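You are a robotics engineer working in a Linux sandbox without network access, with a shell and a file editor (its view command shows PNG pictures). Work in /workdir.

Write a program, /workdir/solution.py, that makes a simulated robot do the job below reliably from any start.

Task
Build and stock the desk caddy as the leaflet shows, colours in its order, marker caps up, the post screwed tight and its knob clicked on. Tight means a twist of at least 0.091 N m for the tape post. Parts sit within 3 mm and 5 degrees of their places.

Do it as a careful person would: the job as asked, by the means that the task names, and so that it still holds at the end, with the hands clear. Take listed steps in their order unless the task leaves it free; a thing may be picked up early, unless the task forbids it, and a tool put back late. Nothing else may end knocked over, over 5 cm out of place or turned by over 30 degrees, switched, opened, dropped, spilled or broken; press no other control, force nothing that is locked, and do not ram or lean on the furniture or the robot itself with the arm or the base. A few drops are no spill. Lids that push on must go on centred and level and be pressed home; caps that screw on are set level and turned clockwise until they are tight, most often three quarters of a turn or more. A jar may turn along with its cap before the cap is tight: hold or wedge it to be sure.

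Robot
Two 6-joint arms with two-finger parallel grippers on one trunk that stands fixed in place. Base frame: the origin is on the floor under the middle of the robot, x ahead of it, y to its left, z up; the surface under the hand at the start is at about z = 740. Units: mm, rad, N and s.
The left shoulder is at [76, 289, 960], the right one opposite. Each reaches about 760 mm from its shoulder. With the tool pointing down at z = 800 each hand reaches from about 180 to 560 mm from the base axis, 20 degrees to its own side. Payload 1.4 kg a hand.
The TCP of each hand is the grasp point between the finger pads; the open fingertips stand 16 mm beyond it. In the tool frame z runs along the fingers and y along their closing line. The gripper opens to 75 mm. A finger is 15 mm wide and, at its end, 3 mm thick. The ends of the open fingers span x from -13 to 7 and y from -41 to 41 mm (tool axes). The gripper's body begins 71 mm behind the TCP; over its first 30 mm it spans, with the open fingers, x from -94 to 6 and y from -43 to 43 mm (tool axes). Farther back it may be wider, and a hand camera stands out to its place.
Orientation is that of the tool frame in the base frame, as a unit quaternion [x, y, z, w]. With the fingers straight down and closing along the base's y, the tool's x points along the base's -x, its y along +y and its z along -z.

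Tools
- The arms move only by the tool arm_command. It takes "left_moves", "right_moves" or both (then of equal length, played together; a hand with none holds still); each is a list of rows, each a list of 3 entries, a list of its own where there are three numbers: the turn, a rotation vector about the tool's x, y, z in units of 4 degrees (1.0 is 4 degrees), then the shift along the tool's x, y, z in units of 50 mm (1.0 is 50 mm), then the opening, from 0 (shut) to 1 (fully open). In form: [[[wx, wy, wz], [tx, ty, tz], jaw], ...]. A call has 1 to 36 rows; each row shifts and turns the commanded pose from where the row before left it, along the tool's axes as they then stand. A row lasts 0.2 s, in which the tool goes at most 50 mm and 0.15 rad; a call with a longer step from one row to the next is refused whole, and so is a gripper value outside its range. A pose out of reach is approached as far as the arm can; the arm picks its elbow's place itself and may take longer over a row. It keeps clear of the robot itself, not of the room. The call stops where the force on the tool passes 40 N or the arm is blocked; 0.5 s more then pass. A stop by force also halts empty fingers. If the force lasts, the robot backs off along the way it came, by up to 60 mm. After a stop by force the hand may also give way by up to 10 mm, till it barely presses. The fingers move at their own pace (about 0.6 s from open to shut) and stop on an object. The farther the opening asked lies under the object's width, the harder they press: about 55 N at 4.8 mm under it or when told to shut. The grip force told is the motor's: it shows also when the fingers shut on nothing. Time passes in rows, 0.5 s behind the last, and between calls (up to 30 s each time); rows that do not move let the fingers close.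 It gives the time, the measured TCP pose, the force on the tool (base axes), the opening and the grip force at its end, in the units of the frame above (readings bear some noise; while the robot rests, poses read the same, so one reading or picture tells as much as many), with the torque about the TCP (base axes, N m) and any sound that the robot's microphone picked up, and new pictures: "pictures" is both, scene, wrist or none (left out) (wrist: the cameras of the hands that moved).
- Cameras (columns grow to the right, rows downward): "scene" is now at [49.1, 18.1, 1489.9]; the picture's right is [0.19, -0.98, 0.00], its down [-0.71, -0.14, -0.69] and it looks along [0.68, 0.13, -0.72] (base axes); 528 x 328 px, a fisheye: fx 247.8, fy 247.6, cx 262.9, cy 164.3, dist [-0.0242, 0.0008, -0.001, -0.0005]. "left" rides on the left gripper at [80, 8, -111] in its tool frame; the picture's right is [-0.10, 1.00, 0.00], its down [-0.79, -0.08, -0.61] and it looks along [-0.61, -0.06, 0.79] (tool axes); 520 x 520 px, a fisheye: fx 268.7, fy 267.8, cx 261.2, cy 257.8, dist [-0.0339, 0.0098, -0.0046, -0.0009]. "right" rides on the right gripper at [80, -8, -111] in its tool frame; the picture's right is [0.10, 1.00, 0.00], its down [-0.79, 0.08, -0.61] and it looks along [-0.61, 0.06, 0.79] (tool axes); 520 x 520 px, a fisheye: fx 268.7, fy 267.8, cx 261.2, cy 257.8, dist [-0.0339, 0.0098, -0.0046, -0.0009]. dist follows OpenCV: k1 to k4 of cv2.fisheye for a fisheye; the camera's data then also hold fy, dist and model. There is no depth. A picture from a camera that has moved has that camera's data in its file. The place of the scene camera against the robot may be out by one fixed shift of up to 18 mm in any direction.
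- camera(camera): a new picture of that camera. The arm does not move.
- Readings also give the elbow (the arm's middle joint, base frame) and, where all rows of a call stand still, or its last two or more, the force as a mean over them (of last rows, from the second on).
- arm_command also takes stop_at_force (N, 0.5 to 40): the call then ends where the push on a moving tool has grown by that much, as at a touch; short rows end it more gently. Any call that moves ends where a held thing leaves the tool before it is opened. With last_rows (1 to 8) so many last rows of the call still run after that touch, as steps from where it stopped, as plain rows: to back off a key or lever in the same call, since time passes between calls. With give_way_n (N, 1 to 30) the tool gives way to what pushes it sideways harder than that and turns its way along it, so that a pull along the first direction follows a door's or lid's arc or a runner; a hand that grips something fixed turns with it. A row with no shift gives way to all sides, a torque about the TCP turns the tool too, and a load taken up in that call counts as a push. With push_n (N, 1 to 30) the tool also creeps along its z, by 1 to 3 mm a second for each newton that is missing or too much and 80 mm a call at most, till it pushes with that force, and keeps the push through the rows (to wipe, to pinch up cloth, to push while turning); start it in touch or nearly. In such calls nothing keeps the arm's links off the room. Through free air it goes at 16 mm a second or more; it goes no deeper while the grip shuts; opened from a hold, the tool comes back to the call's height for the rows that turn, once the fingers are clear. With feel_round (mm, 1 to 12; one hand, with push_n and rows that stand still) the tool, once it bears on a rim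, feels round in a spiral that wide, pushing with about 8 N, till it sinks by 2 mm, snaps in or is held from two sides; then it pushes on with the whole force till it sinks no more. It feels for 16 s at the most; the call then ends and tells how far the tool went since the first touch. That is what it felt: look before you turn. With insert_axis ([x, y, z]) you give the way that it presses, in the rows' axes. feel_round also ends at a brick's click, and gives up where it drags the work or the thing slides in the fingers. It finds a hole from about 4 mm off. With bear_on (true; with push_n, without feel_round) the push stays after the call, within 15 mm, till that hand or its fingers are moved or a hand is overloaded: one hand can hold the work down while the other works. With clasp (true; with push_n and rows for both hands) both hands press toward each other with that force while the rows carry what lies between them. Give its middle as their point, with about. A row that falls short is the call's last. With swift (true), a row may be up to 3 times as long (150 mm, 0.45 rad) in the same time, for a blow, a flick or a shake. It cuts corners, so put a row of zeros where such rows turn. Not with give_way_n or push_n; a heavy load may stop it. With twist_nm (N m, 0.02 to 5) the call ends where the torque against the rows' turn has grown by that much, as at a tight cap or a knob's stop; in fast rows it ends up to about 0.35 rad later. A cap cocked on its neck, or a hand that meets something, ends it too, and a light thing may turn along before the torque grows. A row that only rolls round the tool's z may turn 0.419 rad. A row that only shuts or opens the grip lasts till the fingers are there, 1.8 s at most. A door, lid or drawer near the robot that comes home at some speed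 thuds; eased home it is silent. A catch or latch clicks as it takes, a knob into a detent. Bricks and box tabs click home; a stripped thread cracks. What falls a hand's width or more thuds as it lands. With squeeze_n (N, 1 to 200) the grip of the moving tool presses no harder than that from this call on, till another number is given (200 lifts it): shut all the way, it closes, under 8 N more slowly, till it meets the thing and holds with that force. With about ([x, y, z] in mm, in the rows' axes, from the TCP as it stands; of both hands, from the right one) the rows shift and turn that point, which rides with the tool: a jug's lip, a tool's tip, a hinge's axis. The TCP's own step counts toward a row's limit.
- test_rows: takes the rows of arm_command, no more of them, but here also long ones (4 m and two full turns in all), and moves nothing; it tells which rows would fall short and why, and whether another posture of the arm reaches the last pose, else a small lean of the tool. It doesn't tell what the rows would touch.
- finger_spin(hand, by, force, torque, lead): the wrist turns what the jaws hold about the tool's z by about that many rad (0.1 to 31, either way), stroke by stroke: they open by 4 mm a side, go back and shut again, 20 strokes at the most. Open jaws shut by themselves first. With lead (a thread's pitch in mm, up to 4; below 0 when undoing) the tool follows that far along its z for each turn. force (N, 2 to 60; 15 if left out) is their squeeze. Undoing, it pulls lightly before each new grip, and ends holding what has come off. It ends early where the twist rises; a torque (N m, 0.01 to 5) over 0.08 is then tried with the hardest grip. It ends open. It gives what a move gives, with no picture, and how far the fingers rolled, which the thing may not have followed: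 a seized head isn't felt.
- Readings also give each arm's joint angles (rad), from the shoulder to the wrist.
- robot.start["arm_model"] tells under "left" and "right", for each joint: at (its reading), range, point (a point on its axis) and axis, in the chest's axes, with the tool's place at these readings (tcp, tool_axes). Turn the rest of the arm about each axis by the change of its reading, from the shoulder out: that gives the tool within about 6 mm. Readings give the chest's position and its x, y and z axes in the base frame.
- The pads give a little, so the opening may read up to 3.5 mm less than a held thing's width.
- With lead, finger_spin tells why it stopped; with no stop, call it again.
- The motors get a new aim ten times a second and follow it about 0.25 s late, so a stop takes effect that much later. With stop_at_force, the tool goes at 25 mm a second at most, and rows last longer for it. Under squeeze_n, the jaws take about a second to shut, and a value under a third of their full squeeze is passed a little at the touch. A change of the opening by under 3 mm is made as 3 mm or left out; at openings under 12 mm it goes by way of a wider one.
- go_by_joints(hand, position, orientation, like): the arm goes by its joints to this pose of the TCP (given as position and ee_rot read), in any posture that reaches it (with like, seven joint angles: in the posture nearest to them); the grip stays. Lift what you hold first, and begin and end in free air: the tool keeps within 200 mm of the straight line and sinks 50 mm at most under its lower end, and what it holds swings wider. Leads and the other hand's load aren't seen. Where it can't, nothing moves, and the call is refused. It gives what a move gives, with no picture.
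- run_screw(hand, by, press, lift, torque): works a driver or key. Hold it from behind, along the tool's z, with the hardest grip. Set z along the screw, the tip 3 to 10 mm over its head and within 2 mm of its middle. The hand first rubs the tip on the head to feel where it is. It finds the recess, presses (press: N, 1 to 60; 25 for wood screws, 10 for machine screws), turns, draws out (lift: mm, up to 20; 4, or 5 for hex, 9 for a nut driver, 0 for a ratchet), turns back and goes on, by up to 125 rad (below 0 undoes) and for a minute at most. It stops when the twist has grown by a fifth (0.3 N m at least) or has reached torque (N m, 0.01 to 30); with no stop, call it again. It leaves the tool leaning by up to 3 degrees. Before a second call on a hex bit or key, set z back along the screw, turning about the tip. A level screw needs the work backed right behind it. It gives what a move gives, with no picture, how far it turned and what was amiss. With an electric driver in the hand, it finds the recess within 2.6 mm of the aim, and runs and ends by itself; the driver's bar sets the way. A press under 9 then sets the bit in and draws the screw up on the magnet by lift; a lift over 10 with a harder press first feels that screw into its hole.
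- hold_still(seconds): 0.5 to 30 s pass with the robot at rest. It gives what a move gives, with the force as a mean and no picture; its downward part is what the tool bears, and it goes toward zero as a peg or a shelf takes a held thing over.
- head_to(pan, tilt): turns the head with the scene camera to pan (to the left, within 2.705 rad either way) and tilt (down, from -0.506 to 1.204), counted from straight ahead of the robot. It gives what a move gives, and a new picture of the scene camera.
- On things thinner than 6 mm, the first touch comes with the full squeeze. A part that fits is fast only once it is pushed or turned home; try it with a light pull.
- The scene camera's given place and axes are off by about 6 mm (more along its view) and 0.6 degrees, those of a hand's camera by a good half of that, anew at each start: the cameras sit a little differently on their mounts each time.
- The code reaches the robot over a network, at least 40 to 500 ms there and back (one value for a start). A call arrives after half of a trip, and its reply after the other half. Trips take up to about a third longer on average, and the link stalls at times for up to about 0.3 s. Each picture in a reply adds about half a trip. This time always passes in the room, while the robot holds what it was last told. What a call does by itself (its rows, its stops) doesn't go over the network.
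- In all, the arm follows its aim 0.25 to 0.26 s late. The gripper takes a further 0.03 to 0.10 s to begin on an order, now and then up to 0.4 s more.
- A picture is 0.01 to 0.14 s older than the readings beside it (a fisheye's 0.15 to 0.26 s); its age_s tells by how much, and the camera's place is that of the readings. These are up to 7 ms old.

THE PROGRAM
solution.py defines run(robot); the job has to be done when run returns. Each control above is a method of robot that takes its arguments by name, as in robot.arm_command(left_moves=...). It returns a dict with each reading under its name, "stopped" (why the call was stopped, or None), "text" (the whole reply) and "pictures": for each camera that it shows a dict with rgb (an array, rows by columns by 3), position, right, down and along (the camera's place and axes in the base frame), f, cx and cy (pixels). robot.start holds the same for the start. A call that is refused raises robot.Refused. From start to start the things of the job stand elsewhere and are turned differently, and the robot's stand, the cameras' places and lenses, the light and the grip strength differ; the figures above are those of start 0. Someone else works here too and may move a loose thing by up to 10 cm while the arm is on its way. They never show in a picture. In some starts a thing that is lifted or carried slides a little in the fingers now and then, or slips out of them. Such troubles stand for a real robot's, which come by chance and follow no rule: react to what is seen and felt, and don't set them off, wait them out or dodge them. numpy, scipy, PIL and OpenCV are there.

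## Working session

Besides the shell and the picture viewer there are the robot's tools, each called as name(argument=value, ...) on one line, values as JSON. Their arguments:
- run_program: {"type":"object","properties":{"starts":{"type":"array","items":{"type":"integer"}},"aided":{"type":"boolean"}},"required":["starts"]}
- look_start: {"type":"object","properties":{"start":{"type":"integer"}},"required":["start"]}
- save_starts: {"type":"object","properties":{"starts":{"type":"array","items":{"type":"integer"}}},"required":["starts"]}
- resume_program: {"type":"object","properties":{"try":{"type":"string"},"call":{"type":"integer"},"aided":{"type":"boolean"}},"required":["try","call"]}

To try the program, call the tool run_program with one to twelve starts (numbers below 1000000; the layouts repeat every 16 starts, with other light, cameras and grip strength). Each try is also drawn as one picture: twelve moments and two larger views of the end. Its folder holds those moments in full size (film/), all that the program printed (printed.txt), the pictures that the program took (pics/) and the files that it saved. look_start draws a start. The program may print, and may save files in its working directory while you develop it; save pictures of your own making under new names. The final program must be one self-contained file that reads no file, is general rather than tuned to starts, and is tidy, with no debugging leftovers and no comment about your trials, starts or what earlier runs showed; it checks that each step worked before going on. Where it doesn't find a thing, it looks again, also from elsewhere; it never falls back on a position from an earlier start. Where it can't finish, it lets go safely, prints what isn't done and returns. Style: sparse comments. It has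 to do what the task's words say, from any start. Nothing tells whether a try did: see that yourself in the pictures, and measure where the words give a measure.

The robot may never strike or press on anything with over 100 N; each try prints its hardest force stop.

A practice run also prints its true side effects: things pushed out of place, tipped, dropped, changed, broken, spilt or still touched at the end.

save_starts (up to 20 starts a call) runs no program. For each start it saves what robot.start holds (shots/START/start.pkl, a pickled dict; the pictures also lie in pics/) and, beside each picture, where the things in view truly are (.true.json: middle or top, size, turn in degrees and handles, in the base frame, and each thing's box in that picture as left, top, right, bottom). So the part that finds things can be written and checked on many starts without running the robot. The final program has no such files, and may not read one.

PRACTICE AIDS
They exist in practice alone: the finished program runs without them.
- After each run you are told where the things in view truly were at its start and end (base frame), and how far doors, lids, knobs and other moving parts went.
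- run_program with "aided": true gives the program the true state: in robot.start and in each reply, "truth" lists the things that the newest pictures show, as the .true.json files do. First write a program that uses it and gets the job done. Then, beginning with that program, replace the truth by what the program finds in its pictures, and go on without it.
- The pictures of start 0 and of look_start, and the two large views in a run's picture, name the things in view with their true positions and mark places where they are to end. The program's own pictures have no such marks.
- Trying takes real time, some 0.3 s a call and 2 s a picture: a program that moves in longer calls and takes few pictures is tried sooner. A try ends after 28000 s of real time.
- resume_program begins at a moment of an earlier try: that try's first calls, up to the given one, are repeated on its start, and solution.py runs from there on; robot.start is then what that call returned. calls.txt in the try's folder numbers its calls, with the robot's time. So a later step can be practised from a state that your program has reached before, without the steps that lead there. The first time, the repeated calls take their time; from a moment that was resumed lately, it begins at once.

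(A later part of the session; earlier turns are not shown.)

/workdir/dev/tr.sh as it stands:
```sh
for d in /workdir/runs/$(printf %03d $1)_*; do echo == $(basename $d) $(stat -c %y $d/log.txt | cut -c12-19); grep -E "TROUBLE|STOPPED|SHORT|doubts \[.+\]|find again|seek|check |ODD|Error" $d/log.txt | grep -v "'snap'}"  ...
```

```bash
cd /workdir; ls; wc -l dev/src/*.py; cd dev; bash tr.sh 40 12 170
```

```text
dev
pics
runs
shots
solution.py
start0
tmp
   272 dev/src/a_geom.py
   172 dev/src/b_parts.py
    66 dev/src/c_kin.py
   132 dev/src/d_picture.py
   289 dev/src/e_world.py
   144 dev/src/f_arm.py
   221 dev/src/g_search.py
   297 dev/src/h_plan.py
   141 dev/src/i_rig.py
   203 dev/src/j_lookout.py
   309 dev/src/k_handler.py
   211 dev/src/l_job.py
  2457 total
== 040_start67 23:31:03
== 040_start74 23:29:57
[261] TROUBLE the post is held up
[659] TROUBLE the yellow memo is not where it was
[664] SHORT (178.7 -91.3 204.6 -124.1 186.0 66.1)
[664] TROUBLE the right hand was stopped on its way
[669] SHORT (179.1 -65.7 249.6 -183.7 185.7 66.3)
[669] TROUBLE the right hand was stopped on its way
[674] SHORT (178.7 -60.0 280.7 -213.7 183.2 68.4)
[674] TROUBLE the right hand was stopped on its way
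[679] SHORT (179.0 -59.0 287.6 -225.4 183.4 69.7)
[679] TROUBLE the right hand was stopped on its way
[684] SHORT (179.1 -57.6 289.2 -228.2 183.4 70.0)
[684] TROUBLE the right hand was stopped on its way
== 040_start75 23:34:26
[54] TROUBLE the long wall is not down in its groove
[220] SHORT (-0.6 -30.3 63.7 -42.4 -6.3 1.2)
[220] TROUBLE the left hand was stopped on its way
[303] TROUBLE the right hand has met something
== 040_start81 23:36:10
== 040_start83 23:37:33
[55] TROUBLE the long wall is not down in its groove
[82] TROUBLE the long wall is held up
[96] TROUBLE the long wall is not down in its groove
[677] TROUBLE the white roll does not sit right
== 040_start84 23:35:17
[263] TROUBLE the post does not sit right
== 040_start85 23:32:52
[218] TROUBLE the post is not where it was
[235] find again post (0.3) (0.0 -0.9 -0.3 348.1 0.0 0.3 -0.9 -87.5 1.0 0.0 0.0 753.2)
[550] TROUBLE the orange roll does not sit right
== 040_start86 23:36:55
[236] TROUBLE the post does not sit right
[501] TROUBLE the purple roll is held up
[520] TROUBLE the orange roll is not where it was
[537] find again orange roll (0.4) (-1.0 0.0 0.0 285.6 -0.0 -1.0 0.0 -158.4 0.0 0.0 1.0 740.0)
[556] TROUBLE the orange roll is held up
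== 040_start87 23:31:42
== 040_start89 23:36:57
[237] TROUBLE the post does not sit right
[510] TROUBLE the orange roll is not where it was
[530] find again orange roll (0.3) (1.0 0.0 0.0 264.5 -0.0 1.0 0.0 -194.0 0.0 0.0 1.0 740.0)
== 040_start90 23:36:45
[56] TROUBLE the long wall is not down in its groove
[277] TROUBLE the post does not sit right
[664] TROUBLE the yellow memo is not where it was
[669] SHORT (166.0 -74.7 131.9 -64.3 183.3 56.4)
[669] TROUBLE the right hand was stopped on its way
[674] SHORT (164.4 -54.2 178.0 -121.5 174.3 48.9)
[674] TROUBLE the right hand was stopped on its way
[691] find again yellow memo (0.3) (1.0 0.1 0.0 194.4 -0.1 1.0 0.0 104.5 0.0 0.0 1.0 740.0)
== 040_start91 23:35:59
[207] TROUBLE the plate is not where it was
[227] find again plate (0.5) (-0.9 -0.4 0.0 425.9 0.4 -0.9 0.0 288.7 0.0 0.0 1.0 740.0)
[619] TROUBLE the black roll does not sit right
[727] TROUBLE the pink memo is held up
```

```bash
cd /workdir/dev; cat src/h_plan.py src/i_rig.py
```

```text
# ---------------------------------------------------------------- clearance, paths and grasps

PAD, BACK_OFF = np.array([0.0, 0, 7]), 45.0
SPINS = np.array([flat(0, 0, 0, a) for a in np.arange(24) * np.pi / 12])
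SYMMETRIES = {"long wall": SPINS[:1], "cross wall": SPINS[::12], "plate": SPINS[::12], "memo": SPINS[::12], "base": SPINS[:1],
              "post": SPINS, "knob": SPINS, "roll": SPINS, "marker": SPINS}
Grasp = namedtuple("Grasp", "tool width opening cost slack skew", defaults=[0.0, np.zeros(3)])
Reach = namedtuple("Reach", "score tool symmetry")
Meeting = namedtuple("Meeting", "score given taken symmetry pose")


class Trouble(Exception):
    """A step has not worked; it may be tried again."""


def pinches(closing, up, width, spare, points, leans, flips=(1,), lean_cost=0.5):
    """Grasps across an axis at some points (x, y, z and a cost), leaning about that axis by so many degrees."""
    grasps = []
    for (*point, cost), lean, flip in product(points, leans, flips):
        z, y = rot(closing, lean * DEG) @ -up, flip * closing
        R = np.array([np.cross(y, z), y, z]).T
        grasps.append(Grasp(frame(point - R @ PAD, R), width, min(FULL_OPENING, width + spare), cost + lean_cost * min(abs(lean) / 45, 1.5) ** 1.5))
    return grasps


def awkward(grasps, variants):
    """Grasps for tight spots: shallower, with another opening, less room, or askew by some degrees about the thing's axes."""
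    return [g._replace(tool=g.tool @ frame(-back * Z), opening=opening, slack=slack, skew=sign * np.multiply(skew, DEG),
                       cost=g.cost + 0.5 + norm(skew) / 40 + back / 15 + slack / 3)
            for g, (back, opening, skew), slack in product(grasps, variants, (0.0, 3.0)) for sign in (1, -1)[:1 + any(skew)]]


def by_the_edges(height, places):
    """Grasps for a wall that lies flat, with the very tips of the fingers."""
    return [grasp._replace(slack=slack, cost=grasp.cost + slack / 3) for side, slack in product((1, -1), (2.0, 5.0)) for grasp in pinches(
        Z, side * Y, height, 16, [(x, 7.6 * side, height / 2, 0) for x in places], range(-45, 46, 15), (1, -1), 1.0)]


def before_shutting(grasp):
    """The tool's pose against the thing at first; a thing that is taken askew turns as the jaws shut."""
    return turned(grasp.tool, grasp.skew, apply(grasp.tool, PAD)) if grasp.skew.any() else grasp.tool


LEANS, ALL_ROUND, SQUARE = [*range(-50, 51, 10), -45, 45], [*range(-180, 180, 10), -135, -45, 45, 135], (0, 0, 0)
GRASPS = {
    "long wall": pinches(Y, Z, 5, 20, [(x, 0, WALL_TOP - 13, abs(x) / 60) for x in (-38, -6, 3, 15, 30, 50)], LEANS, (1, -1)),
    "cross wall": pinches(Y, Z, 5, 18, [(0, 0, 55, 0), (-13, 0, 54, 0.3), (13, 0, 54, 0.3)], LEANS),
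    "plate": pinches(Y, Z, 55.4, 20, [(x, 0, 16, abs(x) / 50) for x in (-30, -15, 0, 15, 30)], LEANS),
    "memo": pinches(Y, Z, 41.6, 24, [(0, 0, 68, 0)], LEANS) + pinches(X, Z, 20.7, 24, [(0, 0, 68, 0.3), (0, 0, 76, 0.6)], LEANS),
    "post": pinches(Y, Z, 2 * POST_RADIUS, 24, [(0, 0, z, 0) for z in (24, 38, 52)], ALL_ROUND, lean_cost=0.2),
    "knob": pinches(Y, Z, 2 * KNOB_RADIUS, 24, [(0, 0, 11, 0), (0, 0, 12, 0.1), (0, 0, 13.5, 0.3)], LEANS),
    "roll": pinches(Y, Z, 42, 24, [(0, 0, 11.5, 0), (0, 0, 13.5, 0.2)], LEANS),
    "marker": pinches(Y, Z, 2 * MARKER_RADIUS, 20, [(0, 0, 108, 0), (0, 0, 92, 0.3), (0, 0, 78, 0.6)], LEANS),
}
AWKWARD = {
    "long wall": by_the_edges(WALL_TOP, (-38, -8, 15, 40)),
    "cross wall": by_the_edges(65.8, (-12, 0, 12)),
    "plate": awkward(GRASPS["plate"], [(0, 75, (roll, 0, yaw)) for yaw in (0, 12, 24) for roll in (0, 7, -7)[:2 + bool(yaw)]])
    + awkward(pinches(Y, Z, 55.4, 0, [(x, 0, z, 0) for x, z in ((-30, 5), (0, 5), (30, 5), (-35, 11), (35, 11))], ALL_ROUND), [(0, 75, SQUARE)]),
    "memo": [grasp for axis, width in ((Y, 41.6), (X, 20.7)) for grasp in awkward(
        pinches(axis, Z, width, 0, [(0, 0, z, 0) for z in (20, 45, 68)], ALL_ROUND), [(back, width + 20, SQUARE) for back in (0, 4)])],
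    "post": awkward(GRASPS["post"], [(5, 41, SQUARE), (0, 52, 15 * X), (5, 48, 15 * X), (4, 60, 30 * X)]),
    "knob": awkward(pinches(Y, Z, 2 * KNOB_RADIUS, 0, [(0, 0, z, 0) for z in (7, 12)], ALL_ROUND), [(0, 55, SQUARE), (4, 49, SQUARE), (4, 49, 7 * Z)]),
    "roll": awkward(pinches(Y, Z, 42, 0, [(0, 0, z, 0) for z in (8, 12.5)], ALL_ROUND), [(0, 60, SQUARE), (4, 53, SQUARE), (4, 53, 7 * Z)]),
    "marker": awkward(pinches(Y, Z, 2 * MARKER_RADIUS, 0, [(0, 0, z, 0) for z in (45, 70, 98)], ALL_ROUND), [(back, 30, SQUARE) for back in (4, 6.5)]),
}
SCREWING = pinches(Y, Z, 2 * POST_RADIUS, 24, [(0, 0, 52, 0)], range(-40, 41, 10), lean_cost=1.5)


def ease(arm, tools):
    """How comfortably an arm reaches poses: 1 at best, negative if it doesn't; and the readings there."""
    q, spare = arm.joints_to(tools)
    room = np.minimum(q - JOINT_LOW, JOINT_HIGH - q) - (0.04, 0.04, 0.04, 0.04, 0.25, 0.05)
    return np.minimum(np.minimum((spare - 7) / 30, room.min(-1) / 0.25), 1), q


def trunk_gap(side, P):
    """How far points are from the robot's trunk and from the arm's own shoulder."""
    beyond = np.stack([P[..., 0], np.abs(P[..., 1]), P[..., 2]], -1) - (165, 430, 860)
    return np.minimum(norm(np.maximum(beyond, 0)) + np.minimum(beyond.max(-1), 0), norm(P[..., :2] - shoulder(side)[:2]) - 68)


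def hand_solids(width):
    """The hand's convex bodies, each with its pose in the tool's axes and the room that it needs."""
    fingers = [(solid, frame(sign * width / 2 * Y), room) for kind, sign in (("left finger", -1), ("right finger", 1))
               for solid, room in zip(SHAPES[kind].solids, (1.0, 1.5, 3.0))]
    return fingers + [(solid, np.eye(4), 5.0) for solid in SHAPES["palm"].solids]


def carried(thing, local):
    return [(solid, local, 0.0) for solid in thing.shape.solids]


class Obstacles:
    """What one arm may hit, as points."""

    def __init__(self, arm, without=(), more=(), other_arm=True):
        self.arm, world = arm, arm.world
        holders = (None,) + (tuple(a for a in world.arms if a is not arm) if other_arm else ())
        clouds = [apply(t.pose(), t.shape.skin) for t in world.things if t.root().parent in holders and t not in without]
        clouds += [apply(pose, solid.coat) for other in holders[1:] for _, solid, pose in other.solids()]
        self.points = np.concatenate([[-1e3 * X], *clouds, *more])
        self.tree = cKDTree(self.points)

    def room_gap(self, P):
        return np.minimum(P[..., 2] - TABLE, self.arm.world.back_wall - P[..., 0])

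    def gaps(self, qs, solids, enough=25.0):
        """How far the arm stays from everything at each set of readings, beyond the room that it needs."""
        arm = self.arm
        tools, balls, (readings, joints, _) = arm.true_pose(qs), arm.balls(qs), linkage(arm.side, qs)
        gaps = np.minimum(self.tree.query(balls)[0], self.room_gap(balls)).min(1) - BALL_RADIUS - 5
        gaps = np.minimum(np.minimum(gaps, enough), trunk_gap(arm.side, joints[:, 4]) - 65 - arm.berth)
        for solid, local, room in solids:
            near = trunk_gap(arm.side, apply(readings @ local, solid.centre[None])[:, 0]) - solid.radius - arm.berth < gaps
            gaps[near] = np.minimum(gaps[near], trunk_gap(arm.side, apply(readings[near] @ local, solid.coat)).min(1) - arm.berth)
            poses = tools @ local
            gaps = np.minimum(gaps, self.room_gap(apply(poses, solid.points)).min(1) - room)
            centres = apply(poses, solid.centre[None])[:, 0]
            for i in np.flatnonzero(self.tree.query(centres)[0] - solid.radius - room < gaps):
                near = self.points[self.tree.query_ball_point(centres[i], solid.radius + room + max(gaps[i], 0))]
                gaps[i] = min(gaps[i], solid.distance(apply(inverse(poses[i]), near)).min(initial=np.inf) - room)
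        return gaps


def joint_line(arm, a, b, stride=35.0):
    """Readings from a (left out) to b, each a row's way from the last."""
    tools = linkage(arm.side, np.linspace(a, b, 9))[0]
    steps = np.array([twist(inverse(A) @ B) for A, B in zip(tools, tools[1:])])
    count = int(8 * max(norm(steps[:, :3]).max() / stride, norm(steps[:, 3:]).max() / (stride / 290))) + 1
    return np.linspace(a, b, count + 1)[1:]


def plan_path(arm, goal, solids):
    """Readings that lead from the present ones to a goal in a wide berth, or None."""
    obstacles, rng, start = Obstacles(arm), arm.world.rng, arm.angles()
    ends = np.array([start, goal])
    at_ends, end_points = np.minimum(obstacles.gaps(ends, solids), 12), arm.true_pose(ends)[:, :3, 3]

    def raised(q, height):
        tool = arm.true_pose(q)
        inward = unit((shoulder(arm.side) - tool[:3, 3]) * (1, 1, 0))
        eases, qs = ease(arm, np.array([shifted(tool, h * (Z + t * inward)) for h in (height, height / 2) for t in (0, 0.3, 0.8, -0.4)]))
        return qs[eases > 0][0] if height and eases.max() > 0 else q

    def escape(q, urge):
        """Small steps up and out of a tight spot."""
        way = [q]
        for _ in range(14):
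            tries = np.clip(way[-1] + 0.07 * unit(rng.normal(size=(40, 6))), JOINT_LOW + 0.05, JOINT_HIGH - 0.05)
            tries = tries[joints_for(arm.side, linkage(arm.side, tries)[0])[1] > 6]
            if len(tries):
                way.append(tries[np.argmax(obstacles.gaps(tries, solids, 30) + urge * arm.true_pose(tries)[:, 2, 3])])
        return way[::2]

    def routes():
        heights = sorted(product((0, 50, 110, 180), repeat=2), key=sum)
        for a, b in heights:
            yield [start, raised(start, a), raised(goal, b), goal]
        for urge in (0.3, 0.1, 0.03, 0.2):
            out, back = escape(start, urge), escape(goal, urge)[::-1]
            for a, b in heights:
                yield [*out, raised(out[-1], a), raised(back[0], b), *back]
            for _ in range(15):
                a, b = raised(out[-1], rng.uniform(0, 150)), raised(back[0], rng.uniform(0, 150))
                yield [*out, a, np.clip((a + b) / 2 + rng.normal(size=6) * 0.45, JOINT_LOW + 0.1, JOINT_HIGH - 0.1), b, *back]

    hand = np.concatenate([apply(local, solid.points) for solid, local, _ in solids])
    end_lows, least, best = apply(arm.true_pose(ends), hand)[..., 2].min(1), np.inf, None
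    for count, stops in enumerate(routes()):
        legs = [(a, b) for a, b in zip(stops, stops[1:]) if a is not b]
        fine = [joint_line(arm, a, b, 18.0) for a, b in legs]
        tools, gaps = arm.true_pose(np.concatenate(fine)), obstacles.gaps(np.concatenate(fine), solids)
        away, aside = (norm((tools[:, None, :3, 3] - end_points)[..., :n]) for n in (3, 2))
        too_low = np.minimum((end_lows + 0.8 * aside - 15).min(1), TABLE + 85) - apply(tools, hand)[..., 2].min(1)
        shortfall = max((np.minimum((at_ends - 1.5 + 0.2 * away).min(1), 22) - gaps).max(), 0.2 * too_low.max())
        if shortfall < least and (gaps > np.minimum((np.minimum(at_ends, 0.6 * at_ends) - 1.5 + 0.06 * away).min(1), 10)).all():
            rooms = [part.min() for part in np.split(gaps, np.cumsum([len(line) for line in fine])[:-1])]
            least, best = shortfall, np.concatenate([joint_line(arm, *leg, np.clip(14 + 2 * room, 14, 35)) for leg, room in zip(legs, rooms)])
        if least <= (0 if count < 15 else 6 if count < 31 else 1e3):
            break
    return best


class Station:
    """How one arm can have its hand on a thing that is at a certain pose, coming from above."""

    def __init__(self, arm, thing, pose, lift, spare=None):
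        self.arm, self.thing, self.pose, self.lift, self.spare = arm, thing, pose, lift, spare
        self.symmetries = SYMMETRIES[thing.kind]
        self.rated = {}

    @cached_property
    def obstacles(self):
        return Obstacles(self.arm, [self.thing], [apply(self.pose, self.thing.shape.skin)], other_arm=False)

    def eases(self, grasps):
        """For each grasp and each way round the ease of reaching, the readings from low to high, and the tool's pose."""
        tools = [before_shutting(grasp) if self.spare is None else grasp.tool for grasp in grasps]
        tools = self.pose @ self.symmetries @ np.array(tools)[:, None]
        down = tools[..., 2, 2] < -0.45
        eases, qs = np.full(down.shape, -1.0), np.zeros(down.shape + (3, 6))
        found, qs[down] = ease(self.arm, np.stack([shifted(tools[down], t * self.lift * Z) for t in (0, 0.5, 1)], 1))
        eases[down] = found.min(1)
        return eases + [[grasp.slack / 20] for grasp in grasps], qs, tools

    def reach(self, grasp):
        """The best way to have a grasp here, or None."""
        if id(grasp) not in self.rated:
            (eases, qs, tools), best = (a[0] for a in self.eases([grasp])), None
            solids = hand_solids(grasp.opening if self.spare is None else min(FULL_OPENING, grasp.width + self.spare))
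            for i in np.argsort(-eases):
                if eases[i] <= 0 or (best and best.score >= eases[i] - 0.05):
                    break
                if all(self.obstacles.gaps(q[None], solids, 1.0)[0] > -grasp.slack for q in qs[i]):
                    score = eases[i] - 0.08 * (6 - self.roominess(qs[i, :1], solids))
                    if not best or score > best.score:
                        best = Reach(score, tools[i], self.symmetries[i])
            self.rated[id(grasp)] = (grasp, best)
        return self.rated[id(grasp)][1]

    def priced(self, grasps):
        """The grasps that can be had here, each the cheaper the better it suits."""
        usable = [grasp for grasp, eases in zip(grasps, self.eases(grasps)[0]) if eases.max() > 0 and self.reach(grasp)]
        return [grasp._replace(cost=grasp.cost - self.reach(grasp).score) for grasp in usable]

    def roominess(self, qs, solids):
        return self.obstacles.gaps(qs, solids[1:3] + solids[4:], 6.0)[0]


def best_grasp(stations, grasps, beat=-np.inf):
    """The grasp that suits one arm best at all of its stations, with its score, if that beats a given one."""
    best = (-np.inf, None)
    if not grasps:
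        return best
    eases = np.array([station.eases(grasps)[0].max(1) for station in stations])
    hopes = np.where(eases.min(0) > 0, eases.sum(0) - [grasp.cost for grasp in grasps], -np.inf)
    for i in np.argsort(-hopes):
        if hopes[i] <= max(best[0], beat):
            break
        if all(station.reach(grasps[i]) for station in stations):
            score = sum(station.reach(grasps[i]).score for station in stations) - grasps[i].cost
            best = max(best, (score, grasps[i]), key=lambda b: b[0])
    return best


def hands_apart(given, taken, tool):
    """The gap between two hands on one thing, the second with a pose in the first one's axes."""
    first = [apply(local, solid.coat) for width in (given.width, given.opening) for solid, local, _ in hand_solids(width)]
    P = apply(inverse(tool), np.concatenate(first))
    return min(solid.distance(P - local[:3, 3]).min() for width in (taken.width, taken.opening) for solid, local, _ in hand_solids(width))


def best_meeting(giver, thing, givens, taker, takens):
    """The best pair of grasps, and a pose of the thing in the air, for passing it from one hand to the other; or None."""
    rng, pairs, best = giver.world.rng, [], None
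    for given, taken in product(sorted(givens, key=lambda grasp: grasp.cost)[:40], takens):
        angles = np.arccos(np.clip((SYMMETRIES[thing.kind] @ taken.tool)[:, :3, 2] @ given.tool[:3, 2], -1, 1)) / DEG
        pairs += [(given.cost + taken.cost + abs(angle - 105) / 50 + rng.random() / 2, given, taken, symmetry)
                  for angle, symmetry in zip(angles, SYMMETRIES[thing.kind]) if 55 < angle < 170]
    stances = np.array([frame(rng.uniform((300, -70, 890), (520, 70, 1020)), rot(rng.uniform((-0.5, -1.2, -0.5), (0.5, 0.3, 0.5)), 1.0)) for _ in range(400)])
    obstacles = [Obstacles(arm, [thing], other_arm=False) for arm in (giver, taker)]
    for cost, given, taken, symmetry in sorted(pairs, key=lambda pair: pair[0])[:2500]:
        if best and best.score > 1.5 - cost:
            break
        tools = np.array([given.tool, symmetry @ taken.tool])
        up, left = -unit(tools[:, :3, 2].sum(0)), giver.side * unit(tools[1, :3, 2] - tools[0, :3, 2])
        poses = stances @ inverse(frame(tools[:, :3, 3].mean(0), np.array([np.cross(left, up), left, up]).T))
        eases, qs = zip(*(ease(arm, poses @ np.array([tool, tool @ frame(-BACK_OFF * Z)])[:, None]) for arm, tool in zip((giver, taker), tools)))
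        eases = np.min(eases, (0, 1))
        i = np.argmax(eases)
        if eases[i] > 0.15 and (gap := hands_apart(given, taken, inverse(tools[0]) @ tools[1])) > 3:
            solids = hand_solids(FULL_OPENING) + carried(thing, inverse(given.tool)), hand_solids(FULL_OPENING)
            score = eases[i] + min(gap, 10) / 10 - cost
            if (not best or score > best.score) and min(o.gaps(q[:, i], s).min() for o, q, s in zip(obstacles, qs, solids)) > 15:
                best = Meeting(score, given, taken, symmetry, poses[i])
    return best


def best_arc(arms, post):
    """The hand and the grasp with which a standing post is best turned, and the tool's poses about its foot, clockwise."""
    turns, options, foot = spin(2, -np.arange(0, 360, 5) * DEG), [], post.pose()[:3, 3]
    for arm in arms:
        obstacles = Obstacles(arm, [post], other_arm=False)
        for grasp in SCREWING:
            tools = np.array([frame(R=R) for R in turns]) @ grasp.tool
            eases, qs = ease(arm, shifted(tools, foot))
            eases[ease(arm, shifted(tools, foot + 35 * Z))[0] < 0] = 0
            for i in np.flatnonzero(eases > 0.15):
                eases[i] *= obstacles.gaps(qs[i:i + 1], hand_solids(grasp.opening), 5.0)[0] > 3
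            for first, count in product(range(len(turns)), (6, 9, 12, 15, 18, 21)):
                arc = (first + np.arange(count + 1)) % len(turns)
                if eases[arc].min() > 0.15:
                    options.append((np.log(count) + eases[arc].min() - grasp.cost, arm, grasp, tools[arc]))
    if not options:
        raise Trouble("no hand can turn the post")
    return max(options, key=lambda option: option[0])[1:]
# ---------------------------------------------------------------- the robot

HEAD_TILT = 1.05


def tool_pose(side, place, yaw=0.0, lean=0.0, roll=0.0):
    """A pose of the left hand, or its mirror image for the right: turned, leaning forward and rolled by so many degrees."""
    return frame(np.multiply(place, (1, side, 1)), rot(Z, side * yaw * DEG) @ rot(Y, -lean * DEG) @ rot(X, -side * roll * DEG) @ DOWN)


ASIDE = ((190, 500, 1010), 50)


class Rig:
    """Moves the arms and takes pictures, keeping the estimate up to date."""

    def __init__(self, robot):
        self.robot, self.world = robot, World()
        self.arms = [Arm(self.world, name, robot.start) for name in ("left", "right")]
        self.head, self.sounds = None, ""

    def call(self, tool, **arguments):
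        reply = getattr(self.robot, tool)(**arguments)
        odd(tool, reply); record(self, tool, reply)  #D
        self.sounds += str(reply.get("heard")) * ("heard" in reply)
        for arm in self.arms:
            arm.read(reply)
        if reply["stopped"]:
            for arm in self.arms:
                if arm.name + "_moves" in arguments:
                    self.lose_command(arm)
        for arm in self.arms:
            if arm.held and (arm.width < arm.grasp.width / 2 - 1 or "left the tool" in str(reply["stopped"]) and arm.name + "_moves" in arguments):
                thing, arm.held = arm.held, None
                thing.parent, thing.local, thing.known = None, shifted(thing.pose(), (TABLE - thing.lowest()) * Z), False
                raise Trouble(f"the {thing} has slipped out of the hand")
        return reply

    def lose_command(self, arm):
        """After a stop the robot goes on from about where the hand is."""
        arm.command = linkage(arm.side, arm.q)[0]

    def other(self, arm):
        return self.arms[arm is self.arms[0]]

    def look(self, arm=None):
        """Takes in a picture of a hand's camera, or of the head's."""
        if arm:
            reply = self.call("arm_command", **{arm.name + "_moves": arm.rows([arm.command])}, pictures="wrist")
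            picture = Picture(reply["pictures"][arm.name], arm.camera)
        else:
            data = (self.robot.camera(camera="scene") if self.head else self.call("head_to", pan=0, tilt=HEAD_TILT))["pictures"]["scene"]
            self.head = self.head or Body(self.world, "camera", None, None, camera_pose(data), loose(11, 11, 0.6, 0.6))
            picture = Picture(data, self.head)
        snap(self, picture)  #D
        self.world.look(picture)
        show(self, picture)  #D
        return picture

    def sync(self, arm):
        """Makes the commanded pose exactly known again; the hand has to be in free air."""
        here = linkage(arm.side, np.clip(arm.q + arm.trim, JOINT_LOW + 0.01, JOINT_HIGH - 0.01))[0]
        with suppress(self.robot.Refused):
            self.call("go_by_joints", hand=arm.name, position=here[:3, 3].tolist(), orientation=Rotation.from_matrix(here[:3, :3]).as_quat().tolist())
            arm.command, arm.push = here, np.zeros(6)

    def play(self, arm, rows, **options):
        """Runs rows; False if the robot has stopped them."""
        for i in range(0, len(rows), 36):
            if self.call("arm_command", **{arm.name + "_moves": rows[i:i + 36]}, **options)["stopped"]:
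                return False
        return True

    def follow(self, arm, qs, free=True, newtons=0.0):
        """Takes the joints through a series of angles, one row each."""
        done = self.play(arm, arm.rows(arm.lead(qs, newtons)) + arm.rows([arm.command]))
        if done and free and np.abs(arm.aim - arm.q).max() > 0.06:
            note("SHORT", (arm.aim - arm.q) * 1000)  #D
            self.lose_command(arm)
            arm.berth += 4
            return False
        if done and free:
            arm.learn()
        return done

    def trace(self, arm, tools, free=True, newtons=0.0):
        return self.follow(arm, arm.joints_to(np.array(tools))[0], free, newtons)

    def line(self, arm, tool, stride=12.0, free=True):
        """Moves the tool straight to a pose, slowing down at the end."""
        start = arm.pose()
        step = twist(inverse(start) @ tool)
        length = max(norm(step[:3]), 250 * norm(step[3:]), 0.1)
        left = np.r_[np.arange(9, length, stride)[::-1], 5, 2.5, 1, 0]
        return self.trace(arm, [blend(tool, start, t) for t in left[left < length] / length], free)

    def settle(self, arm, tool):
        for tolerance in (1.5, 2, 3, 6):
            if not self.line(arm, tool, 8):
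                break
            note("   settle", arm.pose()[:3, 3] - tool[:3, 3])  #D
            if norm(arm.pose()[:3, 3] - tool[:3, 3]) < tolerance:
                return
        raise Trouble(f"the {arm.name} hand has met something")

    def bodies(self, arm):
        """The convex bodies that go with a hand as it moves."""
        load = carried(arm.held, arm.held.local) if arm.held else []
        return hand_solids(arm.width if arm.held else max(arm.width, arm.jaw)) + load

    def travel(self, arm, tool, alone=True):
        """Takes the tool to a pose, round everything in the way."""
        if alone:
            self.step_aside(self.other(arm))
        self.sync(arm)
        goal = arm.joints_to(tool)[0]
        path = plan_path(arm, goal, self.bodies(arm))
        if path is None:
            raise Trouble(f"no free way for the {arm.name} hand")
        ending = goal + np.outer((0.45, 0.2, 0.07, 0), np.r_[[arm.angles()], path][-2] - goal)
        if not self.follow(arm, np.r_[path[:-1], ending]):
            raise Trouble(f"the {arm.name} hand was stopped on its way")

    def is_aside(self, arm):
        return norm(arm.pose()[:3, 3] - tool_pose(arm.side, *ASIDE)[:3, 3]) < 40

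    def step_aside(self, arm):
        if not self.is_aside(arm):
            self.sync(arm)
            path = plan_path(arm, arm.joints_to(tool_pose(arm.side, *ASIDE))[0], self.bodies(arm))
            if path is None or not self.follow(arm, path):
                raise Trouble(f"the {arm.name} hand can't get out of the way")

    def set_jaw(self, arm, opening, squeeze=200):
        arm.jaw = float(opening)
        self.play(arm, arm.rows([arm.command] * (5 if squeeze < 200 else 2)), squeeze_n=squeeze)

    def relax(self, arm):
        """Takes the command back to where the hand is, so that it presses on nothing."""
        arm.push = np.zeros(6)
        self.play(arm, arm.rows([linkage(arm.side, arm.q + arm.trim)[0]]))
```

```bash
cd /workdir/dev; cat src/k_handler.py
```

```text
# ---------------------------------------------------------------- taking, carrying and setting down

SQUEEZE = {"long wall": 200, "cross wall": 200, "plate": 30, "post": 200, "knob": 200, "roll": 15, "memo": 15, "marker": 20}
SPARE, LEEWAY, OVER, HOVER = {"memo": 5}, {"memo": 2, "marker": 2}, 4.0, 14.0
WAYS, ROCKING = {"x": np.array([1, 0.35, 0]), "y": np.array([0.35, 1, 0]), "xy": np.array([1, 1, 0])}, {"plate": 4 * DEG}
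GRIP_PLAY = np.array([1, 0.15, 1, 0.25 * DEG, 1.5 * DEG, 0.25 * DEG])
Plan = namedtuple("Plan", "score grasp arm thing stopover takes", defaults=[None, None])


def circling(radii):
    return np.resize(spokes(8), (len(radii), 3)) * radii[:, None]


class Handler(Lookout):
    def lift_of(self, thing):
        """How far a thing has to be lifted to be free."""
        P = Obstacles(self.arms[0], [thing], other_arm=False).points
        around = cKDTree(apply(thing.pose(), thing.shape.skin)[:, :2]).query(P[:, :2], distance_upper_bound=3)[0] < 3
        return 28 + np.clip(P[around, 2].max(initial=0) - thing.lowest(), 0, 80)

    def source(self, arm, thing):
        return Station(arm, thing, thing.pose(), self.lift_of(thing))

    def target(self, arm, thing, site):
        return Station(arm, thing, site.pose(), site.top + OVER + HOVER, SPARE.get(thing.kind, 12))

    def free_spots(self, thing):
        """Handy spots on the table with room for a thing, the best first."""
        obstacles = Obstacles(self.arms[0], thing.family(), other_arm=False).points
        spots = grid(np.arange(270, 520, 30), np.arange(-440, 441, 40))
        room = cKDTree(obstacles[obstacles[:, 2] < TABLE + 100, :2]).query(spots)[0] - thing.shape.radius
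        merit = np.minimum(room, 70) - 0.2 * np.abs(np.min([norm(spots - shoulder(side)[:2]) for side in (1, -1)], 0) - 320)
        merit[room < 20] = -np.inf
        for _ in range(8):
            if merit.max() > -np.inf:
                spot = spots[np.argmax(merit)]
                merit[norm(spots - spot) < 90] = -np.inf
                yield spot

    def stopovers(self, thing):
        """Free places where a thing can stand to be taken anew."""
        if thing.kind in RACKS:
            others = cKDTree(np.concatenate([apply(t.pose(), t.shape.skin) for t in self.world.things if t.kind in RACKS and t is not thing]))
            return [site for site in self.berths[thing.kind] if others.query(apply(site.pose(), thing.shape.skin))[0].min() > 10]
        return [Site(None, flat(*spot, 0, turn) @ rest) for spot in self.free_spots(thing) for rest, turns in USUAL_RESTS[thing.kind]
                for turn in np.arange(0, max(turns[-1] - 0.01, 0.01), np.pi / 4)]

    def plans(self, things, site):
        """Ways to get one of some like things to a site, the plainest first: in one go, by a stopover, from hand to hand."""
        kind, loaded = things[0].kind, [arm for arm in self.arms if arm.held in things]
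        targets = {arm: self.target(arm, things[0], site) for arm in self.arms}
        sources = [self.source(arm, thing) for arm, thing in product(self.arms, () if loaded else things)]
        yield [Plan(*best_grasp([source, targets[source.arm]], GRASPS[kind]), source.arm, source.thing) for source in sources]
        ends = {arm: target.priced(GRASPS[kind]) for arm, target in targets.items()}
        for grasps in (GRASPS[kind], GRASPS[kind] + AWKWARD[kind]):
            starts = [(arm, arm.held, [self.hold_of(arm)]) for arm in loaded] + [(s.arm, s.thing, s.priced(grasps)) for s in sources]
            yield [plan for start in starts for plan in self.detours(*start, site, ends)]
        yield self.handovers(starts, ends)
        ways_on = [s for s in self.stopovers(things[0])[:12] if self.onward(things[0], s, ends) > -np.inf]
        yield self.handovers(starts, {arm: sum((self.target(arm, things[0], s).priced(GRASPS[kind]) for s in ways_on), []) for arm in self.arms})

    def handovers(self, starts, takes):
        meetings = [(arm, thing, best_meeting(arm, thing, grasps, self.other(arm), takes[self.other(arm)])) for arm, thing, grasps in starts]
        return [Plan(meeting.score, meeting.given, arm, thing, None, takes[self.other(arm)]) for arm, thing, meeting in meetings if meeting]

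    @staticmethod
    def onward(thing, stopover, ends, beat=-np.inf):
        """How well a thing can be taken from a stopover with one of the grasps that suit its site."""
        return max(best_grasp([Station(arm, thing, stopover.pose(), 28 + stopover.top)], grasps, beat)[0] for arm, grasps in ends.items())

    def plan(self, things, site):
        for plans in self.plans(things, site):
            if any(plan.grasp for plan in plans):
                return max(plans, key=lambda plan: plan.score)
        things[0].known = any(arm.held is things[0] for arm in self.arms)
        raise Trouble(f"no hand can bring the {things[0]}")

    def detours(self, arm, thing, grasps, site, ends):
        """Ever better plans that lead to a stopover from where the thing can go on."""
        best, hope = -np.inf, max((1 - grasp.cost for takes in ends.values() for grasp in takes), default=None)
        stopovers = self.stopovers(thing) if grasps and hope is not None else []
        ways = [norm(s.pose()[:2, 3] - [thing.pose()[:2, 3], site.pose()[:2, 3]]).sum() / 600 for s in stopovers]
        for way, stopover in sorted(zip(ways, stopovers), key=lambda pair: pair[0]):
            score, grasp = best_grasp([self.target(arm, thing, stopover)], grasps, best + way - hope)
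            if grasp:
                score += self.onward(thing, stopover, ends, best + way - score) - way
            if score > best:
                best = score
                yield Plan(score, grasp, arm, thing, stopover)

    def hold_of(self, arm):
        return arm.grasp._replace(tool=inverse(arm.held.local), slack=3.5, cost=0.0)

    def fetch(self, things, site, afresh):
        """Gets one of some like things into a hand so that it can go to a site; gives the hand, and the site turned to suit it."""
        for attempt in range(6):
            for arm in self.arms:
                reach = arm.held in things and (attempt or not afresh) and self.target(arm, arm.held, site).reach(self.hold_of(arm))
                if reach:
                    return arm, site.turned(reach.symmetry)
            _, grasp, arm, thing, stopover, takes = plan = self.plan(things, site)
            note("plan", thing, arm.name, plan.score, "lean", np.degrees(np.arccos(-grasp.tool[2, 2])), grasp.tool[:3, 3], stopover and stopover.pose()[:3, 3], "HANDOVER" * bool(takes))  #D
            if not arm.held:
                self.pick(arm, thing, grasp)
            if takes:
                self.hand_over(arm, takes)
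            reach = stopover and self.target(arm, thing, stopover).reach(self.hold_of(arm))
            if reach:
                self.lower(arm, stopover.turned(reach.symmetry))
                self.release(arm, stopover.turned(reach.symmetry))
        raise Trouble(f"the {things[0]} can't be had the right way")

    def hand_over(self, giver, grasps):
        """Passes a thing to the other hand, which takes it with one of some grasps."""
        thing, taker = giver.held, self.other(giver)
        meeting = best_meeting(giver, thing, [self.hold_of(giver)], taker, grasps)
        if not meeting:
            raise Trouble(f"the {thing} can't be passed on")
        self.travel(giver, meeting.pose @ inverse(thing.local))
        self.loosen_grip(giver, 2)
        self.watch_load(giver, self.look(giver))
        thing.local, taker.jaw = thing.local @ meeting.symmetry, meeting.taken.opening
        tool = thing.pose() @ meeting.taken.tool
        self.travel(taker, tool @ frame(-BACK_OFF * Z), alone=False)
        self.grab(taker, thing, meeting.taken, -tool[:3, 2], 0.2)
        giver.held = None
        self.set_jaw(giver, giver.grasp.opening)
        self.line(giver, giver.pose() @ frame(-BACK_OFF * Z), 8)
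        self.loosen_grip(taker, 3)
        self.watch_load(taker, self.look(taker))
        note("  taken", thing.match, "width", taker.width, twist(thing.local @ meeting.taken.tool) / loose(1, 1, 1, 1))  #D

    def sight(self, arm, thing, spread):
        """Checks in a new picture where a thing is."""
        root = thing.root()
        root.loosen(spread)
        picture = self.look(arm)
        for body, wider in ((root, loose(10, 1, 0, 8)), (thing, loose(2, 2, 4, 2)))[:1 + (thing.kind in GRASPS)]:
            if not seen(thing):
                self.world.seek(picture, body, wider)
        note("  sight", thing, thing.match)  #D
        if not seen(thing):
            lost = thing if seen(root) else root
            lost.known = root.parent is not None
            raise Trouble(f"the {lost} is not where it was")
        return picture

    def watch_load(self, arm, picture):
        """Finds a held thing anew if it has slid in the fingers."""
        thing, before = arm.held, arm.held.local
        for scale in (5, 12):
            if thing.match and not thing.match.fits:
                self.world.seek(picture, thing, scale * GRIP_PLAY, PAD)
                note("  seek load", scale, thing.match, twist(thing.local @ inverse(before)) / loose(1, 1, 1, 1))  #D
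        slide = twist(thing.local @ inverse(before))
        if norm(slide[:3]) > 5 or norm(slide[3:]) > 6 * DEG:
            raise Trouble(f"the {thing} has slid in the fingers")

    def pick(self, arm, thing, grasp):
        lift, reach = self.lift_of(thing), self.source(arm, thing).reach(grasp)
        thing.local, arm.jaw = thing.local @ reach.symmetry, grasp.opening
        self.travel(arm, shifted(reach.tool, lift * Z))
        self.grab(arm, thing, grasp, Z, 1)
        self.line(arm, shifted(arm.pose(), lift * Z), 8)
        self.loosen_grip(arm, 4 if grasp.skew.any() else 1.5)
        self.watch_load(arm, self.look(arm))
        note("  held", thing.match, "width", arm.width, twist(thing.local @ grasp.tool) / loose(1, 1, 1, 1))  #D

    def grab(self, arm, thing, grasp, away, doubt):
        """Closes in on a thing by sight, against a direction, and grips it."""
        self.sight(arm, thing, doubt * loose(4, 0.5, 0, 3))
        self.line(arm, shifted(thing.pose() @ before_shutting(grasp), 12 * away), 8)
        self.sight(arm, thing, loose(0.7, 0.3, 0, 0.3))
        self.settle(arm, thing.pose() @ before_shutting(grasp))
        note("  at grasp", twist(inverse(thing.pose() @ grasp.tool) @ arm.pose()) / loose(1, 1, 1, 1))  #D
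        self.shut_on(arm, thing, grasp)
        local = inverse(arm.pose()) @ thing.pose() @ before_shutting(grasp) @ inverse(grasp.tool)
        pad = apply(local, apply(grasp.tool, PAD))
        local = shifted(turned(local, np.cross(local[:3, :3] @ grasp.tool[:3, 1], Y), pad), -pad[1] * Y)
        thing.root().loosen(loose(2, 0, 0, 1.5))
        thing.put(arm, local, np.zeros(6))
        arm.held, arm.grasp = thing, grasp

    def shut_on(self, arm, thing, grasp):
        self.set_jaw(arm, 0, SQUEEZE[thing.kind])
        note("  width", arm.width, "grip", arm.grip)  #D
        if not -4.2 < arm.width - grasp.width < 2.5:
            self.set_jaw(arm, grasp.opening)
            thing.known = thing.root().parent is not None
            raise Trouble(f"the {thing} is not in the grip")

    def loosen_grip(self, arm, scale):
        """Allows for a held thing having slid and turned between the pads."""
        arm.held.loosen(scale * GRIP_PLAY, PAD)

    def guide(self, arm, site, offsets):
        """Moves the held thing through poses that are given as offsets from its site."""
        if not self.trace(arm, site.off_by(np.array(offsets)) @ inverse(arm.held.local), free=False):
            raise Trouble(f"the {arm.held} has met something")

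    def approach(self, arm, site, offset):
        """Brings the held thing to a pose over its site, by sight."""
        thing = arm.held
        self.travel(arm, site.off_by(shifted(offset, HOVER * Z)) @ inverse(thing.local))
        for scale in (1, 0.15):
            self.loosen_grip(arm, 2 * scale)
            self.watch_load(arm, self.sight(arm, site.parent, scale * loose(4, 1, 0.1, 3)) if site.parent else self.look(arm))
            note("  approach", thing.match, twist(inverse(offset) @ site.offset(arm.held)) / loose(1, 1, 1, 1), "grip", twist(thing.local @ arm.grasp.tool) / loose(1, 1, 1, 1))  #D
            self.line(arm, site.off_by(offset) @ inverse(thing.local), 6)
        note("  ready", twist(inverse(offset) @ site.offset(arm.held)) / loose(1, 1, 1, 1))  #D

    def report(self, arm, site, tag):  #D
        note("  " + tag, twist(site.offset(arm.held)) / loose(1, 1, 1, 1), "force", arm.force)  #D

    def descend(self, arm, site, height):
        """Takes the held thing straight down to a height over its site, in stages."""
        now = site.offset(arm.held)[2, 3]
        for stage in np.array_split(np.append(np.arange(now - 4, height, -4), height), int(abs(now - height) / 22) + 1):
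            self.guide(arm, site, [frame(z * Z) for z in stage])
            if site.offset(arm.held)[2, 3] > max(stage[-1], 0) + 5:
                raise Trouble(f"the {arm.held} is held up")

    def enter(self, arm, site, entry, way, stance=np.eye(4), point=np.zeros(3)):
        """Lowers a point of the held thing past a height, circling so that it finds its way; each try sets in at another spot."""
        def height():
            return (apply(site.offset(arm.held), point) - apply(stance, point))[2]
        swing, top = np.sin(np.linspace(0.3, np.pi, 17)), min(height(), entry + 2)
        for k in range(14):
            if height() < entry - min(4, entry / 2):
                return
            offsets = WAYS[way] * (0.9 * np.sqrt(k) * spin(2, 2.4 * k) @ X + circling(min(1.3 + 0.2 * k, 2.6) * swing))
            tilts = -WAYS[way][[1, 0, 2]] * circling(ROCKING.get(arm.held.kind, 0) * (k > 0) * swing)
            poses = shifted(np.array([turned(stance, tilt, point) for tilt in tilts]), offsets + np.outer(np.linspace(top, entry - 8, 17), Z))
            self.guide(arm, site, np.r_[poses[[0, 0] * (k > 0)], poses])
            note("  entry", entry, apply(site.offset(arm.held), point) - apply(stance, point), arm.force)  #D
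            top = max(height(), entry) + 2.5
        raise Trouble(f"the {arm.held} does not go in")

    def lower(self, arm, site, press=3.5):
        """Takes the held thing to a site and lowers it in."""
        self.approach(arm, site, frame((site.top + OVER) * Z))
        for entry, way in site.entries:
            if site.offset(arm.held)[2, 3] > entry + 7:
                self.descend(arm, site, entry + 2)
            self.enter(arm, site, entry, way)
        self.descend(arm, site, -press)
        self.report(arm, site, "down")  #D

    def check_seat(self, arm, site):
        if site.parent:
            site.parent.loosen(loose(3, 0, 0, 1.5))
        self.loosen_grip(arm, 1.5)
        self.watch_load(arm, self.look(arm))
        self.report(arm, site, "seen")  #D
        if not site.holds(arm.held, 7, 5):
            raise Trouble(f"the {arm.held} does not sit right")

    def release(self, arm, site):
        thing = arm.held
        self.relax(arm)
        arm.held = None
        thing.put(site.parent, site.local, loose(1, 1.5, 1, 1) if site.parent else loose(1, 0.15, 0.1, 1))
        thing.root().loosen(loose(2, 0, 0, 1))
        self.set_jaw(arm, min(FULL_OPENING, arm.grasp.width + SPARE.get(thing.kind, 12)))
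        self.line(arm, shifted(arm.pose(), 40 * Z), 8)
        try:
            self.sight(arm, thing, loose(0.5, 0, 0, 0.3))
        except Trouble:
            thing.known = False
            raise
        note("  released", twist(inverse(site.pose()) @ thing.pose()) / loose(1, 1, 1, 1))  #D

    def recover(self):
        """Takes the hands out of touch with whatever they were working on."""
        for arm in self.arms:
            if arm.pose()[2, 3] < TABLE + 210 and not self.is_aside(arm):
                self.relax(arm)
                if not arm.held and not arm.jaw:
                    self.set_jaw(arm, min(FULL_OPENING, arm.width + 15))
                low = arm.held.lowest() if arm.held else arm.pose()[2, 3] - 16
                tools = np.array([shifted(arm.pose(), h * Z) for h in np.arange(0, max(TABLE + 100 - low, 20), 6)])
                self.trace(arm, tools[:1 + np.cumprod(ease(arm, tools[1:])[0] > -0.15).sum()], free=False)

    def let_go(self, arm, neatly):
        """Sets a held thing down wherever there is room."""
        for site in self.stopovers(arm.held) if neatly else ():
            reach = self.target(arm, arm.held, site).reach(self.hold_of(arm))
            if reach:
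                self.lower(arm, site.turned(reach.symmetry))
                return self.release(arm, site.turned(reach.symmetry))
        self.lay_down(arm)

    def lay_down(self, arm):
        """Lowers a held thing, turned as it is, to the table at a free spot."""
        thing = arm.held
        for spot in self.free_spots(thing):
            for turn in SPINS[::3]:
                pose = turn @ thing.pose()
                P = apply(pose, thing.shape.points)
                pose = shifted(pose, np.append(spot - P[:, :2].mean(0), TABLE + 2 - P[:, 2].min()))
                tool = pose @ inverse(thing.local)
                eases, qs = ease(arm, np.array([tool, shifted(tool, 40 * Z)]))
                if eases.min() > 0 and Obstacles(arm, other_arm=False).gaps(qs, hand_solids(FULL_OPENING)).min() > 0:
                    self.travel(arm, shifted(tool, 40 * Z))
                    self.line(arm, tool, 6, free=False)
                    arm.held, thing.parent, thing.local, thing.known = None, None, pose, False
                    self.set_jaw(arm, FULL_OPENING)
                    return self.line(arm, shifted(tool, 40 * Z), 8)
        raise Trouble(f"there is no place for the {thing}")
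```

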